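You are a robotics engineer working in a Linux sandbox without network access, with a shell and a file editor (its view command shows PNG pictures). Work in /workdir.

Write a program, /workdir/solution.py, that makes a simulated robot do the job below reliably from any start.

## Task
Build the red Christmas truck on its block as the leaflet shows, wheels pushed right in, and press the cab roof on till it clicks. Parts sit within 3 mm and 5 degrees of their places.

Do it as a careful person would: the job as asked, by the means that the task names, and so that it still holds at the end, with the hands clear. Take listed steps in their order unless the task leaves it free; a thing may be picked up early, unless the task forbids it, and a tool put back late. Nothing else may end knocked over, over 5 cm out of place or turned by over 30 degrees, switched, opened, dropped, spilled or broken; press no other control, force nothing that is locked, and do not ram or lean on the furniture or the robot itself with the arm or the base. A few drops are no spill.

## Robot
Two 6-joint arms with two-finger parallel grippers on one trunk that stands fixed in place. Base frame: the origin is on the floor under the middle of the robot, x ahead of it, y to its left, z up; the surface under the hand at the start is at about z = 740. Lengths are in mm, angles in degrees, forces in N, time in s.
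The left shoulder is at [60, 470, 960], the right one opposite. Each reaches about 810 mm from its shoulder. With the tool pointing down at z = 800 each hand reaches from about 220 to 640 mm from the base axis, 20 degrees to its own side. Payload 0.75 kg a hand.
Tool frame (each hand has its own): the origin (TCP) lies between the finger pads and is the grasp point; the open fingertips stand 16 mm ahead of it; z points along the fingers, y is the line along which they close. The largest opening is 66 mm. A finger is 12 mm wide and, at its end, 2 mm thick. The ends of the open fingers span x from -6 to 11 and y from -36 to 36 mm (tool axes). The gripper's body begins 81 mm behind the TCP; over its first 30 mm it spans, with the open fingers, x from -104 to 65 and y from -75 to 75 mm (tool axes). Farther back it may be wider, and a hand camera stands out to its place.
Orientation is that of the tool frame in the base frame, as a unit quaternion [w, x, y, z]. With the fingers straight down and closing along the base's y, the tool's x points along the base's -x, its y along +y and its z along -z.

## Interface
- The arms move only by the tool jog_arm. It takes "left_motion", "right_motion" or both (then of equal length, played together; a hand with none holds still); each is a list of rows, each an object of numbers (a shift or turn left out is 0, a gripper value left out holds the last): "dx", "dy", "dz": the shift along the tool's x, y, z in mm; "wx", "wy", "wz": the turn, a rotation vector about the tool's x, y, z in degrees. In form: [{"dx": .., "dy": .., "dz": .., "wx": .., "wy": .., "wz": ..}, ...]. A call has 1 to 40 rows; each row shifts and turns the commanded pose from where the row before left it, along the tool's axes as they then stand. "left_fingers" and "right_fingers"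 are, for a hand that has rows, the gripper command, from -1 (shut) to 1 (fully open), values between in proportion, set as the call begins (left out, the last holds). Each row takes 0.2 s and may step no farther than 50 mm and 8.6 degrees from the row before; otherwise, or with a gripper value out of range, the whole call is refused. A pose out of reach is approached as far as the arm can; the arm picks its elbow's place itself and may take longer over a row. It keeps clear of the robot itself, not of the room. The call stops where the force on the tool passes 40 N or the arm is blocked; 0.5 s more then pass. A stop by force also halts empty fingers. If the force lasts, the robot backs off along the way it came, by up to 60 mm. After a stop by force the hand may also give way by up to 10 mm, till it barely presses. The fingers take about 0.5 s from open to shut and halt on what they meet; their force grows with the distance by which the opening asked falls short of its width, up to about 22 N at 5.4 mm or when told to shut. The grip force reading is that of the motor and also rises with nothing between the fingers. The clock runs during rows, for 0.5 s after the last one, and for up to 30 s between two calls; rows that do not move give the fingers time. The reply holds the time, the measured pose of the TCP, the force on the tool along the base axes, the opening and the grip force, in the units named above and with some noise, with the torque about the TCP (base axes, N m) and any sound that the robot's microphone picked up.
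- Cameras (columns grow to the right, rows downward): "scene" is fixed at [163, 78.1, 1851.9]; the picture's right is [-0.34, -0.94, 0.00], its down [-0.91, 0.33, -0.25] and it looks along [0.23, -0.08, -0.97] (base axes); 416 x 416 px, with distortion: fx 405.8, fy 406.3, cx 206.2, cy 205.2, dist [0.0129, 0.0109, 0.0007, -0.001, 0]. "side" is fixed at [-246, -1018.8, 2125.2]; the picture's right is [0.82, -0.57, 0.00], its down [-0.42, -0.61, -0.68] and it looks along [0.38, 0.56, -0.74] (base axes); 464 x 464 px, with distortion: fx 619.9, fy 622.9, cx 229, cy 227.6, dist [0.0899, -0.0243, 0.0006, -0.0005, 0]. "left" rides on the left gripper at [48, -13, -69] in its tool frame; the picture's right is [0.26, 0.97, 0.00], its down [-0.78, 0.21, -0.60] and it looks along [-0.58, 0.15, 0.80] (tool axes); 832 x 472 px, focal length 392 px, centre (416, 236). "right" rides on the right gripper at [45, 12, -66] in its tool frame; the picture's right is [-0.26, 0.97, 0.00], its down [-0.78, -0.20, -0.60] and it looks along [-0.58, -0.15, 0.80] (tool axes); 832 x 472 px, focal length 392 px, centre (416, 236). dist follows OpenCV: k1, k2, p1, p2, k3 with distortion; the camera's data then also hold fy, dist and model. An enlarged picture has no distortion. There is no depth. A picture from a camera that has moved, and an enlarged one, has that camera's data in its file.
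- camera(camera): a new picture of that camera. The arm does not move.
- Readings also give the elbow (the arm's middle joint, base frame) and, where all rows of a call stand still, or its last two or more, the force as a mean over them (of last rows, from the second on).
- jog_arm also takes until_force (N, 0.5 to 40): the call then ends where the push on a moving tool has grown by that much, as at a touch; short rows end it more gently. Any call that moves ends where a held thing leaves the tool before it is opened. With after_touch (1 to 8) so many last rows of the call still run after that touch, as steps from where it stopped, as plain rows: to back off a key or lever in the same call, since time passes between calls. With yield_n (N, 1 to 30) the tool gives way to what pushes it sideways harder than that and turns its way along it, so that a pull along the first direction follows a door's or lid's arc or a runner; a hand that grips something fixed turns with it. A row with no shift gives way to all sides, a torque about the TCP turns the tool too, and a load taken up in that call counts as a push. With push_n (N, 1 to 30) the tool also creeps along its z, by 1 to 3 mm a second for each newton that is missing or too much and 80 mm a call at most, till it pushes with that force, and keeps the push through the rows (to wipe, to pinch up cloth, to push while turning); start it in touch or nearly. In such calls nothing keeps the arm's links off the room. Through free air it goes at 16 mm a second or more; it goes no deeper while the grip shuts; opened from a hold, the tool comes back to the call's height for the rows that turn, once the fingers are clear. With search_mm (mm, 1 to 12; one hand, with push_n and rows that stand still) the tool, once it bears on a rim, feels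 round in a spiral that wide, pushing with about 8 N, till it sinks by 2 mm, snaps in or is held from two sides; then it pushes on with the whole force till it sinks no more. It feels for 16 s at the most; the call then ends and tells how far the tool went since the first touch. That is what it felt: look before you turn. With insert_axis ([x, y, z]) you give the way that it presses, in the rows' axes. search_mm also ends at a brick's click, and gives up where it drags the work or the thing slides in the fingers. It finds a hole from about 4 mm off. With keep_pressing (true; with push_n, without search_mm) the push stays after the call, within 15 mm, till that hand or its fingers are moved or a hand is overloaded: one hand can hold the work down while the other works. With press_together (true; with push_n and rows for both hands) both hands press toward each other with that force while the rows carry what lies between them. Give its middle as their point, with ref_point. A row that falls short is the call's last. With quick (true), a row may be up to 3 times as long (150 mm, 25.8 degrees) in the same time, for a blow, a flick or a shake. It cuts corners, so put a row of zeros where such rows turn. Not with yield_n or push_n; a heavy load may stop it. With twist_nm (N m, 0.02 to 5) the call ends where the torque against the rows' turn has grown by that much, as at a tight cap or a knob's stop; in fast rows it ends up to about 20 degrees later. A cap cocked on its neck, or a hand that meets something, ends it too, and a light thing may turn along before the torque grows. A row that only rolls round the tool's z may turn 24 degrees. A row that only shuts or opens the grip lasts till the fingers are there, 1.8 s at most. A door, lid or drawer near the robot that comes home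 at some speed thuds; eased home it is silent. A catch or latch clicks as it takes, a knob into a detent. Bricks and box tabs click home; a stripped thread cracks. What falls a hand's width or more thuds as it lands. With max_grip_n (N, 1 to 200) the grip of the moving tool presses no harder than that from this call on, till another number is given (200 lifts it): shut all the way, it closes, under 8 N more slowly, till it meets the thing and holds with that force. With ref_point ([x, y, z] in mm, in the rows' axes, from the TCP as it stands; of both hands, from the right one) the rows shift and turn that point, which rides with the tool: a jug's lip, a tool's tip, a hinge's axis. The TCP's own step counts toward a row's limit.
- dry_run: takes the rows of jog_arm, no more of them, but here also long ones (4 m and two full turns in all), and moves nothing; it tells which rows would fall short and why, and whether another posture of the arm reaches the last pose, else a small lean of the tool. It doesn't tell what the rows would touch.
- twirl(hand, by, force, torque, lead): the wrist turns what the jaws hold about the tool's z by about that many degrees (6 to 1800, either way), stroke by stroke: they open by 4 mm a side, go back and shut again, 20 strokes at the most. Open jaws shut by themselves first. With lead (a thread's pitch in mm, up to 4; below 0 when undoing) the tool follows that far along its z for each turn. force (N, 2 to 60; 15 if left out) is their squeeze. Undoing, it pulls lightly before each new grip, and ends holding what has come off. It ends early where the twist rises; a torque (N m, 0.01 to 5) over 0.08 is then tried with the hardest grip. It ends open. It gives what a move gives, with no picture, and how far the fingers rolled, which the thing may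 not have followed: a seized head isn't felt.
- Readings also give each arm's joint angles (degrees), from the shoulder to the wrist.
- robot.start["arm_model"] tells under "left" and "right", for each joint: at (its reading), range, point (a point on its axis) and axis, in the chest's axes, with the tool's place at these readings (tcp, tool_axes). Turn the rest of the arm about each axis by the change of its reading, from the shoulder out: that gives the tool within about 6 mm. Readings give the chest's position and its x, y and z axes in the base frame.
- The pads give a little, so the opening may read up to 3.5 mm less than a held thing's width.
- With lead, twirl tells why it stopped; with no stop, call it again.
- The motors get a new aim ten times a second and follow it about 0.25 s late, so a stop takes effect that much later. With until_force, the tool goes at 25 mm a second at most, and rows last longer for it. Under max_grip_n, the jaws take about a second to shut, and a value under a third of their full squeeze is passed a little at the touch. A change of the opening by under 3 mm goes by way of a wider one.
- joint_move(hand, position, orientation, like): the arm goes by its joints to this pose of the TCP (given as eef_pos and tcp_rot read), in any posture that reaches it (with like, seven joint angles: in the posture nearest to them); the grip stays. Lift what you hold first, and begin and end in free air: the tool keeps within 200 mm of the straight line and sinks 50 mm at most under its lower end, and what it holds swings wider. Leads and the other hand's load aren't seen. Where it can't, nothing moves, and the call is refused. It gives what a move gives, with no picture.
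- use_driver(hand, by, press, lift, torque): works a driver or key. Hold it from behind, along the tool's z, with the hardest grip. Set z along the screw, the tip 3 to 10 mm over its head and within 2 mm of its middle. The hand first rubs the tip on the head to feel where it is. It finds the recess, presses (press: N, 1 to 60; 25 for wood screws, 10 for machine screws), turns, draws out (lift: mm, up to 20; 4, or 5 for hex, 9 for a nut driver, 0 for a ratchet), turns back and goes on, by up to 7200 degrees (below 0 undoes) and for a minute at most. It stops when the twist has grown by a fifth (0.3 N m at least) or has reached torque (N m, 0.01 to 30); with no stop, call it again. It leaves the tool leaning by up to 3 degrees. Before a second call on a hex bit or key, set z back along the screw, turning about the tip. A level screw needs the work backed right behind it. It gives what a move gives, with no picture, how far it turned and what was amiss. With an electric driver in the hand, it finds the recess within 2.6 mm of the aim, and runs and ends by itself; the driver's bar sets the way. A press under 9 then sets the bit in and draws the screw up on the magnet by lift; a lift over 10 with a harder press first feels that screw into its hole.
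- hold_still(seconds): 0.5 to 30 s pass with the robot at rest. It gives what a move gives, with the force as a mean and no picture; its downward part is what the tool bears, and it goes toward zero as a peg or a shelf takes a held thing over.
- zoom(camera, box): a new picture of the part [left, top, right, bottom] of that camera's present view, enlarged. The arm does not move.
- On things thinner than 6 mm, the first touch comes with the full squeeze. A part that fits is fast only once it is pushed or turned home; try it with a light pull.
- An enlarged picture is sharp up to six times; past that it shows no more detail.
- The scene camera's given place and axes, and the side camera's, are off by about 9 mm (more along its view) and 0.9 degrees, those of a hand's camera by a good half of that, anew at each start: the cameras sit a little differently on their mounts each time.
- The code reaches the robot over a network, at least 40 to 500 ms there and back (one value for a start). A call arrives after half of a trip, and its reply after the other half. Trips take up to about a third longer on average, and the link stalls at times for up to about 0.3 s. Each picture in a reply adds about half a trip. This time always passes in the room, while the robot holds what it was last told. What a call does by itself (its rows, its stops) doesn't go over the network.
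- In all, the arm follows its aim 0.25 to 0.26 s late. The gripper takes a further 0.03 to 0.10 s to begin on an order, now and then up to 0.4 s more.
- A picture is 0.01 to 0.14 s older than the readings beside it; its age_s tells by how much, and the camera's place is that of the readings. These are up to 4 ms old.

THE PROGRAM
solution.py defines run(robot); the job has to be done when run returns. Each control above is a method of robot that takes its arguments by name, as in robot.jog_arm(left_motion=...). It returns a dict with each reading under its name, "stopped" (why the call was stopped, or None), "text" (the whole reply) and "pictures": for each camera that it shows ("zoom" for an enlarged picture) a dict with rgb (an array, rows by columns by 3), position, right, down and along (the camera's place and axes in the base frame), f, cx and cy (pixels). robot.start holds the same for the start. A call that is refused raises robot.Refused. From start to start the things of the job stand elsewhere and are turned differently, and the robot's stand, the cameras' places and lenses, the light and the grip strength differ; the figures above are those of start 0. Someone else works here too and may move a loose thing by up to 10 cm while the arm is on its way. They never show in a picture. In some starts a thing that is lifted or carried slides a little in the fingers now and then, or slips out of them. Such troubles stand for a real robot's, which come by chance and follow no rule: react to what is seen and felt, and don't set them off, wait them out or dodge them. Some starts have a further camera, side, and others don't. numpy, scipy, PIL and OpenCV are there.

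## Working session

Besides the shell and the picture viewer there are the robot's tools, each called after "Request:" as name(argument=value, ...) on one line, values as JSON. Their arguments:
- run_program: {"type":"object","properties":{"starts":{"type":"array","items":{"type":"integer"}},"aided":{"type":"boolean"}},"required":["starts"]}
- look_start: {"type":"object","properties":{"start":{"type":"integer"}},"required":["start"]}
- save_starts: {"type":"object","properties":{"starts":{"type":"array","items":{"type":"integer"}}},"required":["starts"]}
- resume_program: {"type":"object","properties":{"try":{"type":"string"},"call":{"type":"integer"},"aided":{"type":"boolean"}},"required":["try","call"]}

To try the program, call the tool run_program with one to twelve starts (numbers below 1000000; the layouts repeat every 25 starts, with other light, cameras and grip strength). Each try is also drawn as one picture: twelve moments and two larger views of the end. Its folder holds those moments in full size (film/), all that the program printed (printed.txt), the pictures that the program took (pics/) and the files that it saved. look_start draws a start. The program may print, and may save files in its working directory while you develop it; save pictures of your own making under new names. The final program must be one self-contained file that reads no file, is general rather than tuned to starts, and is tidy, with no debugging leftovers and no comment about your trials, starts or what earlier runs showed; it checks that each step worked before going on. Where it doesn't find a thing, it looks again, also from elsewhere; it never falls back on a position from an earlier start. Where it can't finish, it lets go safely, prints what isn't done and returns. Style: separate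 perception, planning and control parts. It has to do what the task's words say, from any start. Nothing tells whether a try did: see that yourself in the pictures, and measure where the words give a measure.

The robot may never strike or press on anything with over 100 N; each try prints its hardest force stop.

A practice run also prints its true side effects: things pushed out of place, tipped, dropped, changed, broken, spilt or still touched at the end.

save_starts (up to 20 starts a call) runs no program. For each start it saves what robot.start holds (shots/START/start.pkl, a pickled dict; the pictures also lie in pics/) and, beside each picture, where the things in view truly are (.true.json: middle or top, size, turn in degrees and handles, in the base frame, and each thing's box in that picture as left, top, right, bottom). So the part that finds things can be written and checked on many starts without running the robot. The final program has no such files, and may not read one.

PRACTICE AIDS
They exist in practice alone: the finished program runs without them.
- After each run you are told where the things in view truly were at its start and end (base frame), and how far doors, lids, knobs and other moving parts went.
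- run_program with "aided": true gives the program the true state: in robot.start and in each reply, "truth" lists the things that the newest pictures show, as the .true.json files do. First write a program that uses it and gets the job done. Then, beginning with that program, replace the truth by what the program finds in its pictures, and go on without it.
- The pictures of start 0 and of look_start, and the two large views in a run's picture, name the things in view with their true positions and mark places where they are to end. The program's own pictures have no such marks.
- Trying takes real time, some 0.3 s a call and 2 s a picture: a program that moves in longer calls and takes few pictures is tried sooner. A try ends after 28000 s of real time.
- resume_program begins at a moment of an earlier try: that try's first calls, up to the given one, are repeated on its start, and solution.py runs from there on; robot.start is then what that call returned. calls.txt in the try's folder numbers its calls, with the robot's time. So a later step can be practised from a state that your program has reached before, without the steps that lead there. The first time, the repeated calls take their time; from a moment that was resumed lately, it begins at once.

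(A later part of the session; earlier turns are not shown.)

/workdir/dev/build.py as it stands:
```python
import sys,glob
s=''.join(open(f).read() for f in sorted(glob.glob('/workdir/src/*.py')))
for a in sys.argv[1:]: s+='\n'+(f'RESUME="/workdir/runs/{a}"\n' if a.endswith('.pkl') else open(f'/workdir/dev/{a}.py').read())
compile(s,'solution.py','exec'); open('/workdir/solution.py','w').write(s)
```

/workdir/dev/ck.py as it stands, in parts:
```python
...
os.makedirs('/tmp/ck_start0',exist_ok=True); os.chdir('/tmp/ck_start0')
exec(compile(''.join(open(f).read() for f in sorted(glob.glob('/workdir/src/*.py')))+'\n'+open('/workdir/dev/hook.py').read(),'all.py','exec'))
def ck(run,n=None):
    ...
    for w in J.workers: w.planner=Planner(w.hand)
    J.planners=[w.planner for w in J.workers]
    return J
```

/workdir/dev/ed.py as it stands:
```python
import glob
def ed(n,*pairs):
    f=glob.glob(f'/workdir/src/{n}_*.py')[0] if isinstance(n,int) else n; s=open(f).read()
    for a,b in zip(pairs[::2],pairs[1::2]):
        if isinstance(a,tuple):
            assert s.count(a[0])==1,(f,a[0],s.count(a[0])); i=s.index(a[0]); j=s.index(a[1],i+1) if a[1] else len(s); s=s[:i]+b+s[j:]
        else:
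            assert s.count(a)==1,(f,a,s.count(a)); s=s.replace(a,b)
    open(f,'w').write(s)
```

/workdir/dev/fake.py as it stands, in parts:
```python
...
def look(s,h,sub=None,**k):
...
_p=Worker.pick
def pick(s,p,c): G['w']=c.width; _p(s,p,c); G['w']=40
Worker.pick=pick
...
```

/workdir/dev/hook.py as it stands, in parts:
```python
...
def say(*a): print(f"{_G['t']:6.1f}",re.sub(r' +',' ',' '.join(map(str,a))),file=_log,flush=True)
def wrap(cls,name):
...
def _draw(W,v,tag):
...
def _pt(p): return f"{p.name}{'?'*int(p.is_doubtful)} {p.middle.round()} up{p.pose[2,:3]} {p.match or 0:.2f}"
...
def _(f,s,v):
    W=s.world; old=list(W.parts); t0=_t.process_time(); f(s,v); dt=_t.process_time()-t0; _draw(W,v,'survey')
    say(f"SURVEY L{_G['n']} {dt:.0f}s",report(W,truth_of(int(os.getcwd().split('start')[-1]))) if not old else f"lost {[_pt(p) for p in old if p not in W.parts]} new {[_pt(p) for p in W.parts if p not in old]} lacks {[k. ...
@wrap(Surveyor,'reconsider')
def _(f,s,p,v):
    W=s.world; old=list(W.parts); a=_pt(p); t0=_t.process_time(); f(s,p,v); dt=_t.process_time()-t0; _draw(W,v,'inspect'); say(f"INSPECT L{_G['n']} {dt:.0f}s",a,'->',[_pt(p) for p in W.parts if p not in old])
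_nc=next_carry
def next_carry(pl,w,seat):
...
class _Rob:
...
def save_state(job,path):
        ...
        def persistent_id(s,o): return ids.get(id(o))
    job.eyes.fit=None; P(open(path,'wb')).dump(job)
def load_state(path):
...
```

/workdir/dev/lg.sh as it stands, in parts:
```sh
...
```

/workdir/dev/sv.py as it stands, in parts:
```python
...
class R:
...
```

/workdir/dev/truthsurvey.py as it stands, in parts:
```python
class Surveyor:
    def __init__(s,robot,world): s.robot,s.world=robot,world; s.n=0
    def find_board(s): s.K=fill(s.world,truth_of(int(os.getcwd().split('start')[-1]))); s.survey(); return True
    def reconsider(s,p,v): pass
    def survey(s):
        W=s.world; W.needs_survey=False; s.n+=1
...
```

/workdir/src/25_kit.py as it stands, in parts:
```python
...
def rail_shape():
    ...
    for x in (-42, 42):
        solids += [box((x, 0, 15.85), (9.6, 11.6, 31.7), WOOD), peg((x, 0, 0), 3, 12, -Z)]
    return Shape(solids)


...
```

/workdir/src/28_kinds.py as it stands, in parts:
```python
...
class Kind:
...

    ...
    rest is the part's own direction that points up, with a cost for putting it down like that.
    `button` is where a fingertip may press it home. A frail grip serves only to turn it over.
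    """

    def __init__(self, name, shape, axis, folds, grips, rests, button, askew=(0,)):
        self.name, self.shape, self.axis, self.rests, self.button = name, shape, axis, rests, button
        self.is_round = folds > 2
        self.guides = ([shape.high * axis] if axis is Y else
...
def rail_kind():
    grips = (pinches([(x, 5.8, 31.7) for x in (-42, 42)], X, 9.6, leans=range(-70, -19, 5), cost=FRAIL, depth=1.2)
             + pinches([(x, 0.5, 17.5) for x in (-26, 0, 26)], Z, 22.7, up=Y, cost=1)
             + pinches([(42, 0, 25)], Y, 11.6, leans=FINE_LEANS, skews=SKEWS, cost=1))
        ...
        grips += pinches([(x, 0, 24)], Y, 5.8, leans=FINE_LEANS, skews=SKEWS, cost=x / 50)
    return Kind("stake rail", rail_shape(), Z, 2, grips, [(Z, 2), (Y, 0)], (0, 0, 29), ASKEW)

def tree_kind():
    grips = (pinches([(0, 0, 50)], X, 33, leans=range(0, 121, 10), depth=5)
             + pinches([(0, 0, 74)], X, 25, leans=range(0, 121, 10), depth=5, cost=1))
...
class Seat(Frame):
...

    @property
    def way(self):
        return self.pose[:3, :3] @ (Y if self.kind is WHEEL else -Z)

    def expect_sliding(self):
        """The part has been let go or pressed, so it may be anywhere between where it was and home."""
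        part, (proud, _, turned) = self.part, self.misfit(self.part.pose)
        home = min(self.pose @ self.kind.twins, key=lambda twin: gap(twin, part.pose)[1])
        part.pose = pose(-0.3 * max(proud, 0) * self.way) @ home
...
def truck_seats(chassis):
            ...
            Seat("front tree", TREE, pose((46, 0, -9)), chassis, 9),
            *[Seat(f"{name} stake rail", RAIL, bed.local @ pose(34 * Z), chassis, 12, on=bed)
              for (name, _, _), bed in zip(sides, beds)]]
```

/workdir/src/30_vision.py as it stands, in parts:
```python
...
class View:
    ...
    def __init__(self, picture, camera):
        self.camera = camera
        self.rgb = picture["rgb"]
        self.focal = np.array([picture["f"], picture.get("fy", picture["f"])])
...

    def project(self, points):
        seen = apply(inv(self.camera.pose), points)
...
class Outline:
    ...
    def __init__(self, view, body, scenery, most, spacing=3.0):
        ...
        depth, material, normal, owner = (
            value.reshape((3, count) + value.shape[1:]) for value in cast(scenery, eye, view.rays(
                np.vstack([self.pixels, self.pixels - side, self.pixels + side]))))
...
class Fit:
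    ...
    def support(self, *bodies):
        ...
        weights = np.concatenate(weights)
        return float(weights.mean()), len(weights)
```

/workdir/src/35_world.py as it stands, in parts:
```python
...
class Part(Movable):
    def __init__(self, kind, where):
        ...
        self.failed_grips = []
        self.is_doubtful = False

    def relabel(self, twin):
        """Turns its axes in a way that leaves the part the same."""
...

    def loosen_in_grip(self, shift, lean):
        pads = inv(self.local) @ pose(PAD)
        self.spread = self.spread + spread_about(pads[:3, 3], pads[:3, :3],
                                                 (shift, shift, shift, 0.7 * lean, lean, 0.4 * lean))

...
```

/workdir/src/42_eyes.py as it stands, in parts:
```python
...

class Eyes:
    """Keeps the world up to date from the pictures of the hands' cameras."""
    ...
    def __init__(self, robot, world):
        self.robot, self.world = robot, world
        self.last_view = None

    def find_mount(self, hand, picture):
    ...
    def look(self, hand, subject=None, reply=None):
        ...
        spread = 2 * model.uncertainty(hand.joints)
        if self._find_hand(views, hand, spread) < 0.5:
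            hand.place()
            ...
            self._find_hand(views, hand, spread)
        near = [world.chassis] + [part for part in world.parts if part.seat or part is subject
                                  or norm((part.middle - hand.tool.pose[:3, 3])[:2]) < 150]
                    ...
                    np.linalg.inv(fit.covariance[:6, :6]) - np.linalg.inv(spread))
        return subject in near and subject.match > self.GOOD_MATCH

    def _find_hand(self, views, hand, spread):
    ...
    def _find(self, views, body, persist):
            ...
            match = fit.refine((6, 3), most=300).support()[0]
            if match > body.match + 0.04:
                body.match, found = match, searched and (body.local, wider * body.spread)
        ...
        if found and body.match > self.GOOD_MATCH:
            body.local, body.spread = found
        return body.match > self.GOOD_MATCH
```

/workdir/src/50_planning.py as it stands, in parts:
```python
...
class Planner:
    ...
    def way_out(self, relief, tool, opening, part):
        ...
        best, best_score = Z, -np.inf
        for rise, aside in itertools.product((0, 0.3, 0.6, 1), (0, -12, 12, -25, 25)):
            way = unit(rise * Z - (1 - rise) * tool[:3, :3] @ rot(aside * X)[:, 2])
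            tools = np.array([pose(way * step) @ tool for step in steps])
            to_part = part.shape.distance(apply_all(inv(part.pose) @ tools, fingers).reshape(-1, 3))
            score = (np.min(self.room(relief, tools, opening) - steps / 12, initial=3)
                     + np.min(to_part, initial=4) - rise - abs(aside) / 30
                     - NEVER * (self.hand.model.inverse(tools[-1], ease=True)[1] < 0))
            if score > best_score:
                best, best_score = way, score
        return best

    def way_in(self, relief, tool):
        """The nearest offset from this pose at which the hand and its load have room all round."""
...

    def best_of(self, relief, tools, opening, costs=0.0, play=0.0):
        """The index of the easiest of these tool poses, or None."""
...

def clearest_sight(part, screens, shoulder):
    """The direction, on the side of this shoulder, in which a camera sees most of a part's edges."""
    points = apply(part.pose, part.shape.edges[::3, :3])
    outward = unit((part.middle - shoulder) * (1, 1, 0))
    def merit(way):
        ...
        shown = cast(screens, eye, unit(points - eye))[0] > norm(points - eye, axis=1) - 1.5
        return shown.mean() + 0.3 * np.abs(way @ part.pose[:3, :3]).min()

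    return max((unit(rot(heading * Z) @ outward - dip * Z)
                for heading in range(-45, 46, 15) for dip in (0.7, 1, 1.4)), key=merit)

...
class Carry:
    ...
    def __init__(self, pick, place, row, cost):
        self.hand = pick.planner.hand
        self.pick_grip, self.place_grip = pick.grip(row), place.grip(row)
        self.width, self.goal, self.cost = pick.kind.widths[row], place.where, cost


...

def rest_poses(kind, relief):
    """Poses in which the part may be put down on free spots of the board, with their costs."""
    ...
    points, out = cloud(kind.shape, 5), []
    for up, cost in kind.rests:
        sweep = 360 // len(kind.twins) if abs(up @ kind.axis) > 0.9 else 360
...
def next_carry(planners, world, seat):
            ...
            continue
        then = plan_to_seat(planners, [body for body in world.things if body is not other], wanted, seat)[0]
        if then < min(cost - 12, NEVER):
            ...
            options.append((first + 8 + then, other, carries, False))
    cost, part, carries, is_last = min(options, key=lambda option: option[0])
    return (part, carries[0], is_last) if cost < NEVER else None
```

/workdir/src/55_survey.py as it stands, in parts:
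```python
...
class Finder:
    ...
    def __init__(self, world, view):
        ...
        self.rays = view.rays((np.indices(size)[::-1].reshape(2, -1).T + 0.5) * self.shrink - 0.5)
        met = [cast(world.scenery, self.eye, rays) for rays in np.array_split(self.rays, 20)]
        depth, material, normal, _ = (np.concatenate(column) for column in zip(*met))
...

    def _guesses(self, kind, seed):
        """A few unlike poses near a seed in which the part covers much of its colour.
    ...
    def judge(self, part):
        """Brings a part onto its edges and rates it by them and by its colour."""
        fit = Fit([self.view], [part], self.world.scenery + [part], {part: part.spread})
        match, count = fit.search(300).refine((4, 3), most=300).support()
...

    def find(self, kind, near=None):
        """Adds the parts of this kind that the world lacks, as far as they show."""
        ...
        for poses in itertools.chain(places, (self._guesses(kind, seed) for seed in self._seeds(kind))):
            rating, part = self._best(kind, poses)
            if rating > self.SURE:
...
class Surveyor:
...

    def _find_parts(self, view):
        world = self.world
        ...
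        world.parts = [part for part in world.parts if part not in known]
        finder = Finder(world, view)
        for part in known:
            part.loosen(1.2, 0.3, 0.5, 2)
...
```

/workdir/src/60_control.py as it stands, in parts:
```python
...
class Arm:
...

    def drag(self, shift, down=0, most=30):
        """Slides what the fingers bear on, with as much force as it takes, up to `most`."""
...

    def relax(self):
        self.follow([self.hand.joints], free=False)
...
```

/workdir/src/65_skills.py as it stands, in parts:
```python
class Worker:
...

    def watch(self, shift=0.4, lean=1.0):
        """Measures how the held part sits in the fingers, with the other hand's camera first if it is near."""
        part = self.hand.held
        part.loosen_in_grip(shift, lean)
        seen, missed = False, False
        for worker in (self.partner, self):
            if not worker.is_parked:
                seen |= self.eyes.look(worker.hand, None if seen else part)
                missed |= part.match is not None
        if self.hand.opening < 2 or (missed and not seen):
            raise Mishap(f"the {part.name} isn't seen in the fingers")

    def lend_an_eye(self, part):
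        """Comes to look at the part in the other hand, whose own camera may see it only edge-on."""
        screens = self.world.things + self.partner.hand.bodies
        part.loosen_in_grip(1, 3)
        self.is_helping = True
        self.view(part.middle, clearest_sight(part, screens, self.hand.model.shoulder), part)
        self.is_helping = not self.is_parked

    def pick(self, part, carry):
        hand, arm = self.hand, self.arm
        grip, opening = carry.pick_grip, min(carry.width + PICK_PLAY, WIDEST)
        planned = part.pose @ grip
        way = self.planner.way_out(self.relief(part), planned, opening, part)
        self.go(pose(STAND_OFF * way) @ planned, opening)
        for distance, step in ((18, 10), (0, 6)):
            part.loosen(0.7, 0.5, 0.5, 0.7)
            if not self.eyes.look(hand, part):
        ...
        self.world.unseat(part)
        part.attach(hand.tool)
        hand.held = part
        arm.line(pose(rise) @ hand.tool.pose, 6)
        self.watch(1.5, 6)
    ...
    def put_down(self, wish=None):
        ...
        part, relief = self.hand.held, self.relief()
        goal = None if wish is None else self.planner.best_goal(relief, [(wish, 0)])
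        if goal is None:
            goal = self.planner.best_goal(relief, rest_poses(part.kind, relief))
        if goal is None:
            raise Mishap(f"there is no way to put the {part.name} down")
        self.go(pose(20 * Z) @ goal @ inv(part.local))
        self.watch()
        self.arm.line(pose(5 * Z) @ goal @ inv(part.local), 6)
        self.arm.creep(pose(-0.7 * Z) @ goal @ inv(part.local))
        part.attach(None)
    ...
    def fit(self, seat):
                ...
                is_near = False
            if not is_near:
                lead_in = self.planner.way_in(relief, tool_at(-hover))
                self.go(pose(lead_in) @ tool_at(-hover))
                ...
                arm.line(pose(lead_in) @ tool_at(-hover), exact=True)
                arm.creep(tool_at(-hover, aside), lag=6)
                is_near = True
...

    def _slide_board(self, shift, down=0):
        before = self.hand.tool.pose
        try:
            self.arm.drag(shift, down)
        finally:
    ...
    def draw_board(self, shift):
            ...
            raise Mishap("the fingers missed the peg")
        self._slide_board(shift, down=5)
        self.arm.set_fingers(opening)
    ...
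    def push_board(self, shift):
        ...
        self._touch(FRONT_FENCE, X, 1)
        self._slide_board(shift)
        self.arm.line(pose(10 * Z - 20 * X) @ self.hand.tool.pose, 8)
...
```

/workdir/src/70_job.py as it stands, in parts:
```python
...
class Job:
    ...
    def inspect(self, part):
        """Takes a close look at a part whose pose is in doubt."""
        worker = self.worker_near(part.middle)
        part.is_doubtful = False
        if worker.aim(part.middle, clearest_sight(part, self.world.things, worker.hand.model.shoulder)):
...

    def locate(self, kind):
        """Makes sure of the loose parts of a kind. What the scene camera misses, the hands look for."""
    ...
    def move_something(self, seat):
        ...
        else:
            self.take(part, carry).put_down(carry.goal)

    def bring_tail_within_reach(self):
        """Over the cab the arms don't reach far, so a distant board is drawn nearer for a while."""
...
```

```bash
cd /workdir && cat > /tmp/t.py <<'E'
exec(open('/workdir/dev/ck.py').read())
import pickle
for run,tags in (('026_start38',('drag',)),('026_start52',('drag',))):
  J=ck(run); R=pickle.load(open(f'/workdir/runs/{run}/rec.pkl','rb')); H={h.side:h for h in J.world.hands}; o=run; t=0
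  for r in R:
    if r['k']=='jog' and any(t in r['tag'] for t in tags) and r['cmd'] is not None and 'go' not in r['tag']:
        c=H[r['side']].chain; T=c.forward(r['cmd']); T0=c.forward(r['q0']); p=c.forward(r['q'])[:3,3]; g=np.array([gap(x,T0) for x in T]).max(0)
        o+=(f"\n{r['t']:.0f}: " if r['t']>t+6 else '')+f"{g[0]:.0f}/{g[1]:.0f}>{norm(p-T0[:3,3]):.0f} "; t=r['t']
  print(o)
J=ck('026_start25'); W=J.world; seat=W.seats[0]
for p in W.loose:
    if p.kind is WHEEL and p.middle[1]>0:
        for s in W.seats[:2]:
            c,cs=plan_to_seat(J.planners,W.things,p,s); print(s.name,p.middle,c,[describe(x,s if x is cs[-1] else None) for x in cs])
        print('aside',plan_aside(J.planners,W.things,p,[seat.pose[:3,3]])[0])
E
python /tmp/t.py | sed -E 's/ +/ /g'; bash dev/lg.sh 026_start43 700 990 "==|SURV|INSP|MISH|pick|grip|TEXT" | cut -c1-135 | head -24;  bash dev/lg.sh 026_start52 1100 1220 "==|INSP" | head -5
```

```text
026_start38
387: 25/3>2 21/2>3 29/3>2 38/4>1 47/5>2 55/6>1 63/7>1 71/7>2 78/8>2 84/8>3 
443: 25/2>3 22/2>2 30/3>1 38/4>0 46/5>1 54/5>0 62/7>2 68/7>4 72/7>2 78/8>5 81/8>5 83/8>0 91/10>0 100/11>0 108/12>0 116/12>0 125/13>0 132/14>0 140/15>0 149/16>0 157/17>1 
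519: 23/2>2 20/2>1 27/3>2 35/4>2 44/5>0 52/5>0 60/7>1 68/7>3 72/7>3 77/8>4 80/8>2 
576: 22/2>1 20/2>2 27/3>0 34/3>0 41/4>0 49/5>0 57/6>1 65/7>4 68/7>3 74/7>4 77/8>4 80/8>6 
629: 24/2>1 20/1>1 26/2>1 33/3>0 40/3>0 48/4>0 55/5>1 63/5>2 69/6>2 74/6>5 76/6>4 80/7>11 72/6>5 75/6>5 77/7>11 64/6>1 
1794: 13/2>1 19/2>0 27/3>0 32/3>0 41/4>0 47/5>0 52/5>0 58/5>0 66/6>34 35/3>0 42/5>0 51/6>2 52/5>0 59/6>9 57/5>8 56/5>4 61/6>4 65/6>8 64/6>8 63/5>10 61/5>4 66/6>12 60/5>5 58/6>0 
026_start52
388: 24/3>1 19/1>0 25/2>1 32/3>1 40/4>0 47/5>1 55/5>1 62/6>2 68/7>3 73/7>3 77/8>6 79/7>7 77/7>5 80/7>4 
449: 22/2>1 18/1>1 25/2>0 32/3>1 40/4>0 48/5>1 56/6>1 63/6>0 71/7>14 61/6>1 68/7>4 71/7>1 78/8>1 
1360: 13/1>1 19/2>0 25/3>0 32/3>0 39/3>0 47/4>0 55/5>0 60/6>0 68/6>14 58/5>0 65/6>26 41/4>1 44/5>6 44/4>6 42/4>1 
front left wheel [-87. 196.1 22.7] 1000.0 []
rear left wheel [-87. 196.1 22.7] 6.439729828613829 ['l w46 tilt25 gaze17 skew15 spare16 at[-1. -7. -3.] short2/0']
aside 3.040283341187071
front left wheel [-55. 81.1 17.9] 34.391648031015954 ['l w46 tilt52 gaze27 skew15 spare27 at[ 0. -6. 0.]', 'l w46 tilt10 gaze27 skew0 spare25 at[ 0. -8. -3.] short2/0']
rear left wheel [-55. 81.1 17.9] 37.78920604393032 ['l w46 tilt50 gaze86 skew0 spare21 at[ 0. -6. 0.]', 'l w46 tilt25 gaze17 skew15 spare16 at[-1. -7. -3.] short2/0']
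aside 20.480089065505698
701 INSPECT L79 1s bed side [-2 -187 26] up[.2 0 1] .79 -> ['bed side [-1 -186 25] up[.2 0 1] .79']
701 == left bed side 3.5s bed side [-1 -186 25] cost 12 l w14 tilt25 gaze17 skew5 spare39 at[-38 0 26]
720 L80 pick b.80 t.3 c.00/.6 True .82/.9 [-.4 -1.9 -.1 -.9 -.5 .1]
723 L81 pick b.81 t.4 c.00/.6 True .82/.7 [-.2 .3 .6 .1 -0 .1]
729 grip 13.3 [.1 -.3 -.8]
746 == left bed side .1s bed side [-105 216 16] cost 0 l w14 tilt10 gaze27 skew0 spare21 at[0 0 30] short0/0
762 L86 pick b.73 t.4 c.00/.4 True .69/.7 [-.3 0 .6 -.3 -.1 0]
765 L87 pick b.73 t.5 c.00/.4 True .71/.6 [.1 .1 -.1 -.2 -0 -.1]
771 grip 13.1 [0 .2 .4]
865 == right bed side 2.0s bed side [198 -30 5] cost 90 l w62 tilt30 gaze66 skew0 spare5 at[0 -15 5]
875 L98 pick b.75 t.3 c.72/.4 True .78/.7 [-1 -.8 .7 -.8 .4 -.5]
878 L99 pick b.76 t.8 c.65/.4 True .74/.6 [-.1 -.5 -.4 -.1 -.2 .2]
882 MISHAP the fingers met something on the way to the bed side
883 == right bed side 1.7s bed side [199 -29 6] cost 92 l w62 tilt30 gaze66 skew0 spare5 at[0 -15 5]
887 L100 pick b.74 t.1 c.79/.9 True .77/.7 [1.6 .6 2.5 -0 -1.6 -.2]
891 L101 pick b.75 t.1 c.65/.7 True .74/.7 [-.2 -.3 -.1 .3 -.1 .2]
894 MISHAP the fingers met something on the way to the bed side
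895 == right bed side 1.7s bed side [201 -30 6] cost 100 l w62 tilt30 gaze66 skew0 spare5 at[0 -15 5]
899 L102 pick b.72 t.1 c.79/1.1 True .77/.7 [.9 .4 1.1 -.2 -1.1 -.1]
903 L103 pick b.75 t.2 c.67/.7 True .74/.7 [.1 -.4 -.2 .1 -.2 .4]
907 MISHAP the fingers met something on the way to the bed side
908 == right bed side 1.7s bed side [202 -31 6] cost 108 l w62 tilt30 gaze66 skew0 spare5 at[0 -15 5]
912 L104 pick b.79 t.4 c.81/1.2 True .76/.7 [.8 .5 1.7 -.3 -1 -.4]
916 L105 pick b.76 t.1 c.67/.8 True .74/.6 [.1 -.4 -0 .5 -.1 .2]
1116 INSPECT L127 1s tree [270 -154 18] up[-.7 -.6 .4] .73 -> ['tree [273 -153 16] up[-.9 -.4 .4] .69']
1116 == front tree .1s None
1136 INSPECT L130 1s tree [271 -154 18] up[-.9 -.3 .4] .73 -> ['tree [271 -154 18] up[-.9 -.3 .4] .68']
1136 == front tree .1s None
1155 INSPECT L133 1s tree [271 -154 18] up[-.9 -.3 .4] .72 -> ['tree [271 -154 18] up[-.9 -.4 .4] .67']
```

```bash
cd /workdir && cat > /tmp/e.py <<'E'
import sys; sys.path.insert(0,'/workdir/dev')
from ed import ed
ed(25,'''[box((x, 0, 15.85), (9.6, 11.6, 31.7), WOOD), peg((x, 0, 0), 3, 12, -Z)]''','''[box((x, 0, 16.8), (9.6, 11.6, 29.8), WOOD), peg((x, 0, 1.9), 3, 13.9, -Z)]''')
ed(28,'''bed.local @ pose(34 * Z), chassis, 12, on=bed)''','''bed.local @ pose(32.2 * Z), chassis, 13.5, on=bed)''',
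'''button, askew=(0,)):
        self.name, self.shape, self.axis, self.rests, self.button = name, shape, axis, rests, button
''','''button, askew=(0,), lookalike=None):
        self.name, self.shape, self.axis, self.rests, self.button = name, shape, axis, rests, button
        self.lookalike = lookalike
''',
'''A frail grip serves only to turn it over.
''','''A frail grip serves only to turn it over.
    `lookalike` is a turn after which it is easily taken for the same.
''',
'''             + pinches([(x, 0.5, 17.5) for''','''             + pinches([(x, 5.8, 1.9) for x in (-42, 42)], X, 9.6, leans=range(-150, -119, 10), cost=FRAIL, depth=2)
             + pinches([(x, 0.5, 17.5) for''',
'''[(Z, 2), (Y, 0)], (0, 0, 29), ASKEW)''','''[(Z, 2), (Y, 0), (-Z, 9)], (0, 0, 29), ASKEW,
                pose(35 * Z, rot(180 * X)))''',
('''    grips = (pinches([(0, 0, 50)], X, 33''','''KINDS = '''),'''    grips = (pinches([(0, 0, 50)], X, 33, leans=range(0, 151, 10), depth=5)
             + pinches([(0, 0, 74)], X, 25, leans=range(0, 121, 10), depth=5, cost=1))
    return Kind("tree", tree_shape(), Z, 24, grips, [(Z, 0), (unit((1, 0, -0.114)), 4)], None)


''')
ed(30,'''        self.camera = camera
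        self.rgb''','''        self.camera, self.screens = camera, []
        self.rgb''','''    def project(self, points):''','''    def freeze(self, movers):
        """Keeps the camera, and these bodies that may hide things from it, as they now stand."""
        self.camera = Frame(self.camera.pose)
        self.screens = [Body(body.name, body.shape, body.pose) for body in movers]
        return self

    def project(self, points):''','''            value.reshape((3, count) + value.shape[1:]) for value in cast(scenery, eye, view.rays(''','''            value.reshape((3, count) + value.shape[1:]) for value in cast(scenery + view.screens, eye, view.rays(''',
'''        return float(weights.mean()), len(weights)''','''        return float(weights.mean()), len(weights)


def edges_explained(views, body, scenery):
    """By how many points more of a body's outline lies on edges than chance would have it."""
    outlines = [Outline(view, body, scenery, 3000) for view in views]
    for outline in filter(len, outlines):
        outline.find_edges(3)
    return sum(np.sum(outline.residuals(1.3)[1] - 0.4) for outline in filter(len, outlines))''')
ed(35,'''        self.is_doubtful = False

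''','''        self.is_doubtful, self.times_aside = False, 0

''','''    def loosen_in_grip(self, shift, lean):''','''    def settle_in_grip(self, grip):
        """The pads square it up and bring it midway between them."""
        self.local = pose(PAD, swing(self.local[:3, :3] @ grip[:3, 1], Y)) @ pose(-PAD) @ self.local
        self.local = pose(-apply(self.local @ grip, PAD) * Y) @ self.local
        self.spread = np.zeros((6, 6))

    def loosen_in_grip(self, shift, lean):''','''(shift, shift, shift, 0.7 * lean''','''(shift, 0.5 * shift, shift, 0.7 * lean''',
('''    @property
    def scenery(''',None),'''    @property
    def arms(self):
        return [body for hand in self.hands for body in hand.bodies]

    @property
    def scenery(self):
        return self.things + self.arms
''')
ed(42,'''        self.last_view = None
''','''        self.last_view, self.surprises = None, 0
''',('''        if self._find_hand(views, hand, spread) < 0.5:''','''        near = [world.chassis]'''),'''        self.surprises = self.surprises + 1 if self._find_hand(views, hand, spread) < 0.5 else 0
        if self.surprises:
            hand.place()
            if self.surprises > 2 or world.chassis.doubt > 1.5:
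                find_slide(world, views, (8,))
            spread = spread + np.diag([4, 4, 4, 0, 0, 0])
            self._find_hand(views, hand, spread)
''',
'''        return subject in near and subject.match > self.GOOD_MATCH
''','''        self.last_view.freeze(world.arms)
        return subject in near and subject.match > self.GOOD_MATCH
''',
'''            if match > body.match + 0.04:''','''            if match > body.match + 0.08:''',
'''            body.local, body.spread = found
''','''            body.local, body.spread = found
            tell_from_lookalike(views, body, scenery)
''','''class Eyes:''','''def tell_from_lookalike(views, part, scenery):
    """Turns a part over if it then explains clearly more of the views."""
    if isinstance(part, Part) and part.kind.lookalike is not None:
        before = edges_explained(views, part, scenery)
        part.relabel(part.kind.lookalike)
        if edges_explained(views, part, scenery) < before + 12:
            part.relabel(part.kind.lookalike)


class Eyes:''')
ed(55,'''[cast(world.scenery, self.eye, rays)''','''[cast(world.things + view.screens, self.eye, rays)''',
'''self.world.scenery + [part], {part: part.spread})''','''self.world.things + [part], {part: part.spread})''',
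'''    def _guesses(self''','''    def guesses(self''',
('''    def find(self, kind, near=None):''','''            rating, part = self._best'''),'''    def find(self, kind):
        """Adds the parts of this kind that the world lacks, as far as they show."""
        world, doubtful = self.world, []
        places = [[where] for where in HOLDERS.get(kind, [])]
        places += [[seat.pose] for seat in world.seats if seat.kind is kind and not seat.part]
        for poses in itertools.chain(places, (self.guesses(kind, seed) for seed in self._seeds(kind))):
''',
('''    def reconsider(''','''    def _find_parts('''),'',
'''        finder = Finder(world, view)
''','''        finder = Finder(world, view.freeze(world.arms))
''',
'''class Surveyor:''','''def reconsider(world, part, views):
    """Works a doubtful part's pose out afresh from several near views. Tells whether it is there at all."""
    kind, random = part.kind, np.random.default_rng(0)
    world.parts.remove(part)
    finders = [Finder(world, view) for view in views]
    world.parts.append(part)
    poses = [part.pose, *(held for held in HOLDERS.get(kind, []) if gap(held, part.pose)[0] < 60)]
    for finder in finders:
        poses += list(finder.guesses(kind, unit(part.middle - finder.eye)))
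    spread = spread_about(kind.shape.middle, np.eye(3), (2, 2, 2, 8 if kind is RAIL else 4, 4, 4))
    slack = {view.camera: (0.7, 0.7, 0.7, 0.01, 0.01, 0.01) for view in views[1:]}
    skin = cloud(kind.shape, 5)

    def rated(where):
        part.pose = where
        fit = Fit(views, [part], world.things, {part: spread, **slack}).search(400).refine(most=250)
        points = apply(part.pose, skin)
        lift = np.min(points[:, 2] - finders[0].ground.under(points))
        score = edges_explained(views, part, world.things) * np.interp(lift, (-12, -2, 4, 15), (0.5, 1, 1, 0.6))
        out = score, fit.support()[0], part.pose
        fit.undo()
        return out

    best = []
    for _ in range(3):
        best = sorted(best + [rated(where) for where in poses], key=lambda rating: -rating[0])[:3]
        poses = [twisted(where, twist) for _, _, where in best
                 for twist in random.multivariate_normal(np.zeros(6), 3 * spread, 3)]
        poses += [where @ kind.lookalike for _, _, where in best if kind.lookalike is not None]
    _, part.match, part.pose = best[0]
    part.spread = spread / 9
    return part.match > Eyes.GOOD_MATCH


class Surveyor:''')
ed(50,'''itertools.product((0, 0.3, 0.6, 1), (0, -12, 12, -25, 25))''','''itertools.product((0, 0.3, 0.6, 1, -1.5), (0, -12, 12, -25, 25))''',
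('''            to_part = part.shape''','''            if score > best_score'''),'''            to_part = part.shape.distance(apply_all(inv(part.pose) @ tools, fingers).reshape(-1, 3))
            to_part = np.minimum(to_part.reshape(len(steps), -1).min(1), 4)
            score = (np.min(self.room(relief, tools, opening) - steps / 12, initial=3)
                     + to_part.min() + 2 * np.minimum(to_part, 2.8).sum() - abs(rise) - abs(aside) / 30
                     - NEVER * (way[2] < 0.25 or self.hand.model.inverse(tools[-1], ease=True)[1] < 0))
''',
('''    def way_in(''','''    def best_of('''),'''    def way_in(self, relief, tool, height=0):
        """An offset of about this height from a pose, at which the hand and its load have room all round."""
        offsets = np.array([(x, y, z) for z in range(10, 130, 10) for x in (0, -7, 7) for y in (0, -7, 7)])
        tools = np.array([pose(offset) @ tool for offset in offsets])
        room = self.room(relief, tools, self.hand.opening, self.hand.held)
        return offsets[np.argmin(norm(offsets - height * Z, axis=1) + 30 * np.maximum(5 - room, 0)
                                 + NEVER * (self.hand.model.inverse(tools, ease=True)[1] < 0))]

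''',
('''def clearest_sight(''','''    points = apply(part.pose'''),'''def clearest_sight(part, screens, shoulder, used=()):
    """A new direction, on the side of this shoulder, in which a camera sees most of a part's edges."""
''','''        return shown.mean() + 0.3 * np.abs(way @ part.pose[:3, :3]).min()
''','''        return (shown.mean() + 0.3 * np.abs(way @ part.pose[:3, :3]).min()
                + sum(min(angle(way, other), 40) / 80 for other in used))
''','''for dip in (0.7, 1, 1.4))''','''for dip in (0.7, 1, 1.4, 2.5)[:4 if used else 3])''',
'''        self.pick_grip, self.place_grip = pick.grip(row), place.grip(row)
''','''        self.pick_grip, self.place_grip = pick.grip(row), place.grip(row)
        self.square_grip = pick.kind.grips[row, pick.by_twin[row].argmin() % len(pick.kind.twins)]
''',
'''def rest_poses(kind, relief):''','''def rest_poses(kind, relief, rests=None):''','''    for up, cost in kind.rests:''','''    for up, cost in rests or kind.rests:''',
('''        then = plan_to_seat(planners, [body''','''    cost, part, carries, is_last = min'''),'''        things = [body for body in world.things if body is not other]
        if plan_to_seat(planners, things, wanted, seat)[0] < min(cost - 12, NEVER):
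            first, carries = plan_aside(planners, world.things, other, (spot, wanted.middle))
            if carries:
                then = plan_to_seat(planners, things + [Part(other.kind, carries[-1].goal)], wanted, seat)[0]
                options.append((first + 8 + 10 * other.times_aside + then, other, carries, False))
''')
ed(60,('''    def drag(''','''    def relax('''),'''    def drag(self, shift, most=35):
        """Slides what the fingers bear on, with as much force as it takes, up to `most`.

        The waist is so soft that its lead must be capped, or the robot would take the arm for blocked.
        """
        goal, opening, force = pose(shift) @ self.hand.tool.pose, self.hand.opening, -Z
        while abs(self.hand.opening - opening) < 3 and norm(force) < most:
            left = (goal - self.hand.tool.pose)[:3, 3] * (1, 1, 0)
            if left @ unit(shift) < 5:
                break
            stage = pose(left * (min(1, 7 / norm(left)) - 1)) @ goal
            joints = self.postures(stage)
            lead = self._give(joints, force, PAD)
            cap = 66 / norm((stage[:3, 3] - self.hand.model.shoulder)[:2]) / RAD
            lead[0] = np.clip(lead[0], -cap, cap)
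            self.follow(np.linspace(self.wanted, joints + lead, 3)[1:], free=False, start=self.wanted)
            force = force + 0.2 * (stage - self.hand.tool.pose)[:3, 3] * (1, 1, 0)
        self.follow(np.linspace(self.wanted, self.hand.joints, 3)[1:], free=False, start=self.wanted)

''')
ed(65,('''    def watch(''','''    def pick('''),'''    def watch(self, shift=0.4, lean=1.0):
        """Measures how the held part sits, with the other hand's camera first if it is near.

        Tells whether it showed.
        """
        part, seen = self.hand.held, False
        if self.hand.opening < 2:
            raise Mishap(f"the {part.name} has slipped out of the fingers")
        part.loosen_in_grip(shift, lean)
        for worker in (self.partner, self):
            if not worker.is_parked:
                seen |= self.eyes.look(worker.hand, None if seen else part)
        return seen

    def lend_an_eye(self, part):
        """Comes to look at the part in the other hand, whose own camera may see it only edge-on."""
        screens, used = self.world.things + self.partner.hand.bodies, []
        part.loosen_in_grip(1, 3)
        for _ in range(2):
            used.append(clearest_sight(part, screens, self.hand.model.shoulder, used))
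            self.is_helping = True
            seen = self.view(part.middle, used[-1], part)
            self.is_helping = not self.is_parked
            if seen:
                return True
        return False

''',
'''        part.attach(hand.tool)
''','''        part.attach(hand.tool)
        part.settle_in_grip(carry.square_grip)
''',
('''        goal = None if wish is None''','''        self.arm.line(pose(5 * Z)'''),'''        goal = None if wish is None else self.planner.best_goal(relief, [(wish, 0)])
        for rests in (part.kind.rests, [(part.pose[2, :3], 0)]):
            if goal is None:
                goal = self.planner.best_goal(relief, rest_poses(part.kind, relief, rests))
        if goal is None:
            raise Mishap(f"there is no way to put the {part.name} down")
        self.go(pose(20 * Z) @ goal @ inv(part.local))
        self.watch()
''',
('''            if not is_near:
                lead_in''','''                arm.creep(tool_at(-hover, aside), lag=6)'''),'''            is_flat, seen = seat.kind in (GRILLE, TAILGATE, RAIL), True
            if not is_near:
                self.go(pose(self.planner.way_in(relief, tool_at(-hover), 55 * is_flat)) @ tool_at(-hover))
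                seen = self.watch()
            if self.partner.is_parked and (trial > 1 or is_flat or not seen):
                seen |= self.partner.lend_an_eye(part)
            if not seen:
                raise Mishap(f"the {part.name} isn't seen in the fingers")
            if not is_near:
                arm.line(pose(self.planner.way_in(relief, tool_at(-hover))) @ tool_at(-hover), exact=True)
''',
'''    def _slide_board(self, shift, down=0):''','''    def _slide_board(self, shift):''','''self.arm.drag(shift, down)''','''self.arm.drag(shift)''','''self._slide_board(shift, down=5)''','''self._slide_board(shift)''')
ed(70,('''        worker = self.worker_near(part.middle)
        part.is''','''    def locate('''),'''        worker, views = self.worker_near(part.middle), []
        part.is_doubtful = False
        for _ in range(2):
            used = [unit(part.middle - view.camera.pose[:3, 3]) for view in views]
            if worker.aim(part.middle, clearest_sight(part, self.world.things, worker.hand.model.shoulder, used)):
                self.eyes.look(worker.hand)
                views.append(self.eyes.last_view)
        if views and not reconsider(self.world, part, views):
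            self.world.forget(part)

''','''            self.take(part, carry).put_down(carry.goal)

    def bring''','''            part.times_aside += 1
            self.take(part, carry).put_down(carry.goal)

    def bring''')
ed('/workdir/dev/hook.py',('''@wrap(Surveyor,'reconsider')''','''_nc=next_carry'''),'''_rc=reconsider
def reconsider(W,p,V):
    if 'robot' in _G: save_state((W,p,V),f"in{_G['n']}.pkl")
    a=_pt(p); t0=_t.process_time(); ok=_rc(W,p,V); dt=_t.process_time()-t0; [_draw(W,v,'inspect') for v in V]; say(f"INSPECT L{_G['n']} {dt:.0f}s",a,'->',_pt(p)); return ok
''','''    job.eyes.fit=None; P(''','''    if hasattr(job,'eyes'): job.eyes.fit=job.eyes.last_view=None
    P(''','''    W=s.world; old=list(W.parts); t0=_t.process_time(); f(s,v);''','''    W=s.world; old=list(W.parts); save_state((W,v),f"sv{_G['n']}.pkl"); t0=_t.process_time(); f(s,v);''')
ed('/workdir/dev/truthsurvey.py','''    def reconsider(s,p,v): pass
''','')
ed('/workdir/dev/ck.py','''    J.planners=''','''    for p in J.world.parts: p.times_aside=getattr(p,'times_aside',0)
    J.planners=''')
E
python /tmp/e.py; python dev/build.py hook truthsurvey && python dev/fake.py 8 | cut -c1-110 | tail -3
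cat > /tmp/t.py <<'E'
exec(open('/workdir/dev/ck.py').read())
for run,n in (('026_start25',100),('026_start43',400),('026_start52',None)):
    J=ck(run,n); W=J.world; seat=[s for s in W.seats if not s.is_done][0]; r=_nc(J.planners,W,seat); print(run,seat.name,r and (r[0].name,r[0].middle))
    if r:
        c,cs=plan_to_seat(J.planners,W.things,r[0],seat); print(round(c),[describe(x,seat if x is cs[-1] else None) for x in cs]); w=J.workers[W.hands.index(r[1].hand)]; T=r[0].pose@r[1].pick_grip
        print(T[:3,2],w.planner.way_out(w.relief(r[0]),T,min(66,r[1].width+11),r[0]),w.hand.model.inverse(T))
E
python /tmp/t.py
```

```text
  12.4 == front left wheel 0.1s wheel [-64. 91. 23.] cost 5 l w46 tilt25 gaze16 skew15 spare23 at[-1. -7. -3.]
  34.3 END cpu 1 MB 158

026_start25 front left wheel ('wheel', array([-88.2, 199.4,  23. ]))
1000 []
[-0.3 -0.2 -0.9] [0.3 0.2 0.9] (array([-36.4,  47.3,  84.3, -25.3,  59.7, -54.3]), np.float64(33.924387112096845))
026_start43 right bed side ('bed side', array([200.9, -29.8,   5.8]))
108 ['l w62 tilt30 gaze66 skew0 spare5 at[  0. -15.   5.]', 'r w62 tilt50 gaze17 skew0 spare18 at[  0. -15.   5.] short0/0']
[ 0.5 -0.4 -0.8] [-0.2  0.2  1. ] (array([-38.1,  78.4,  28.3,  -3.3,  36.4, -28.4]), np.float64(2.8024864793356983))
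026_start52 front tree ('tree', array([ 270.4, -154.1,   18.4]))
52 ['r w33 tilt23 gaze59 skew0 spare23 at[-4.  0. 52.]', 'r w25 tilt60 gaze26 skew15 spare9 at[-1.  4. 72.] short0/0']
[ 0.8  0.3 -0.6] [-0.3 -0.1  0.9] (array([ 31.9,  78.1,  38.8, -35.3,   9.1,  62.7]), np.float64(1.057581289034017))
```

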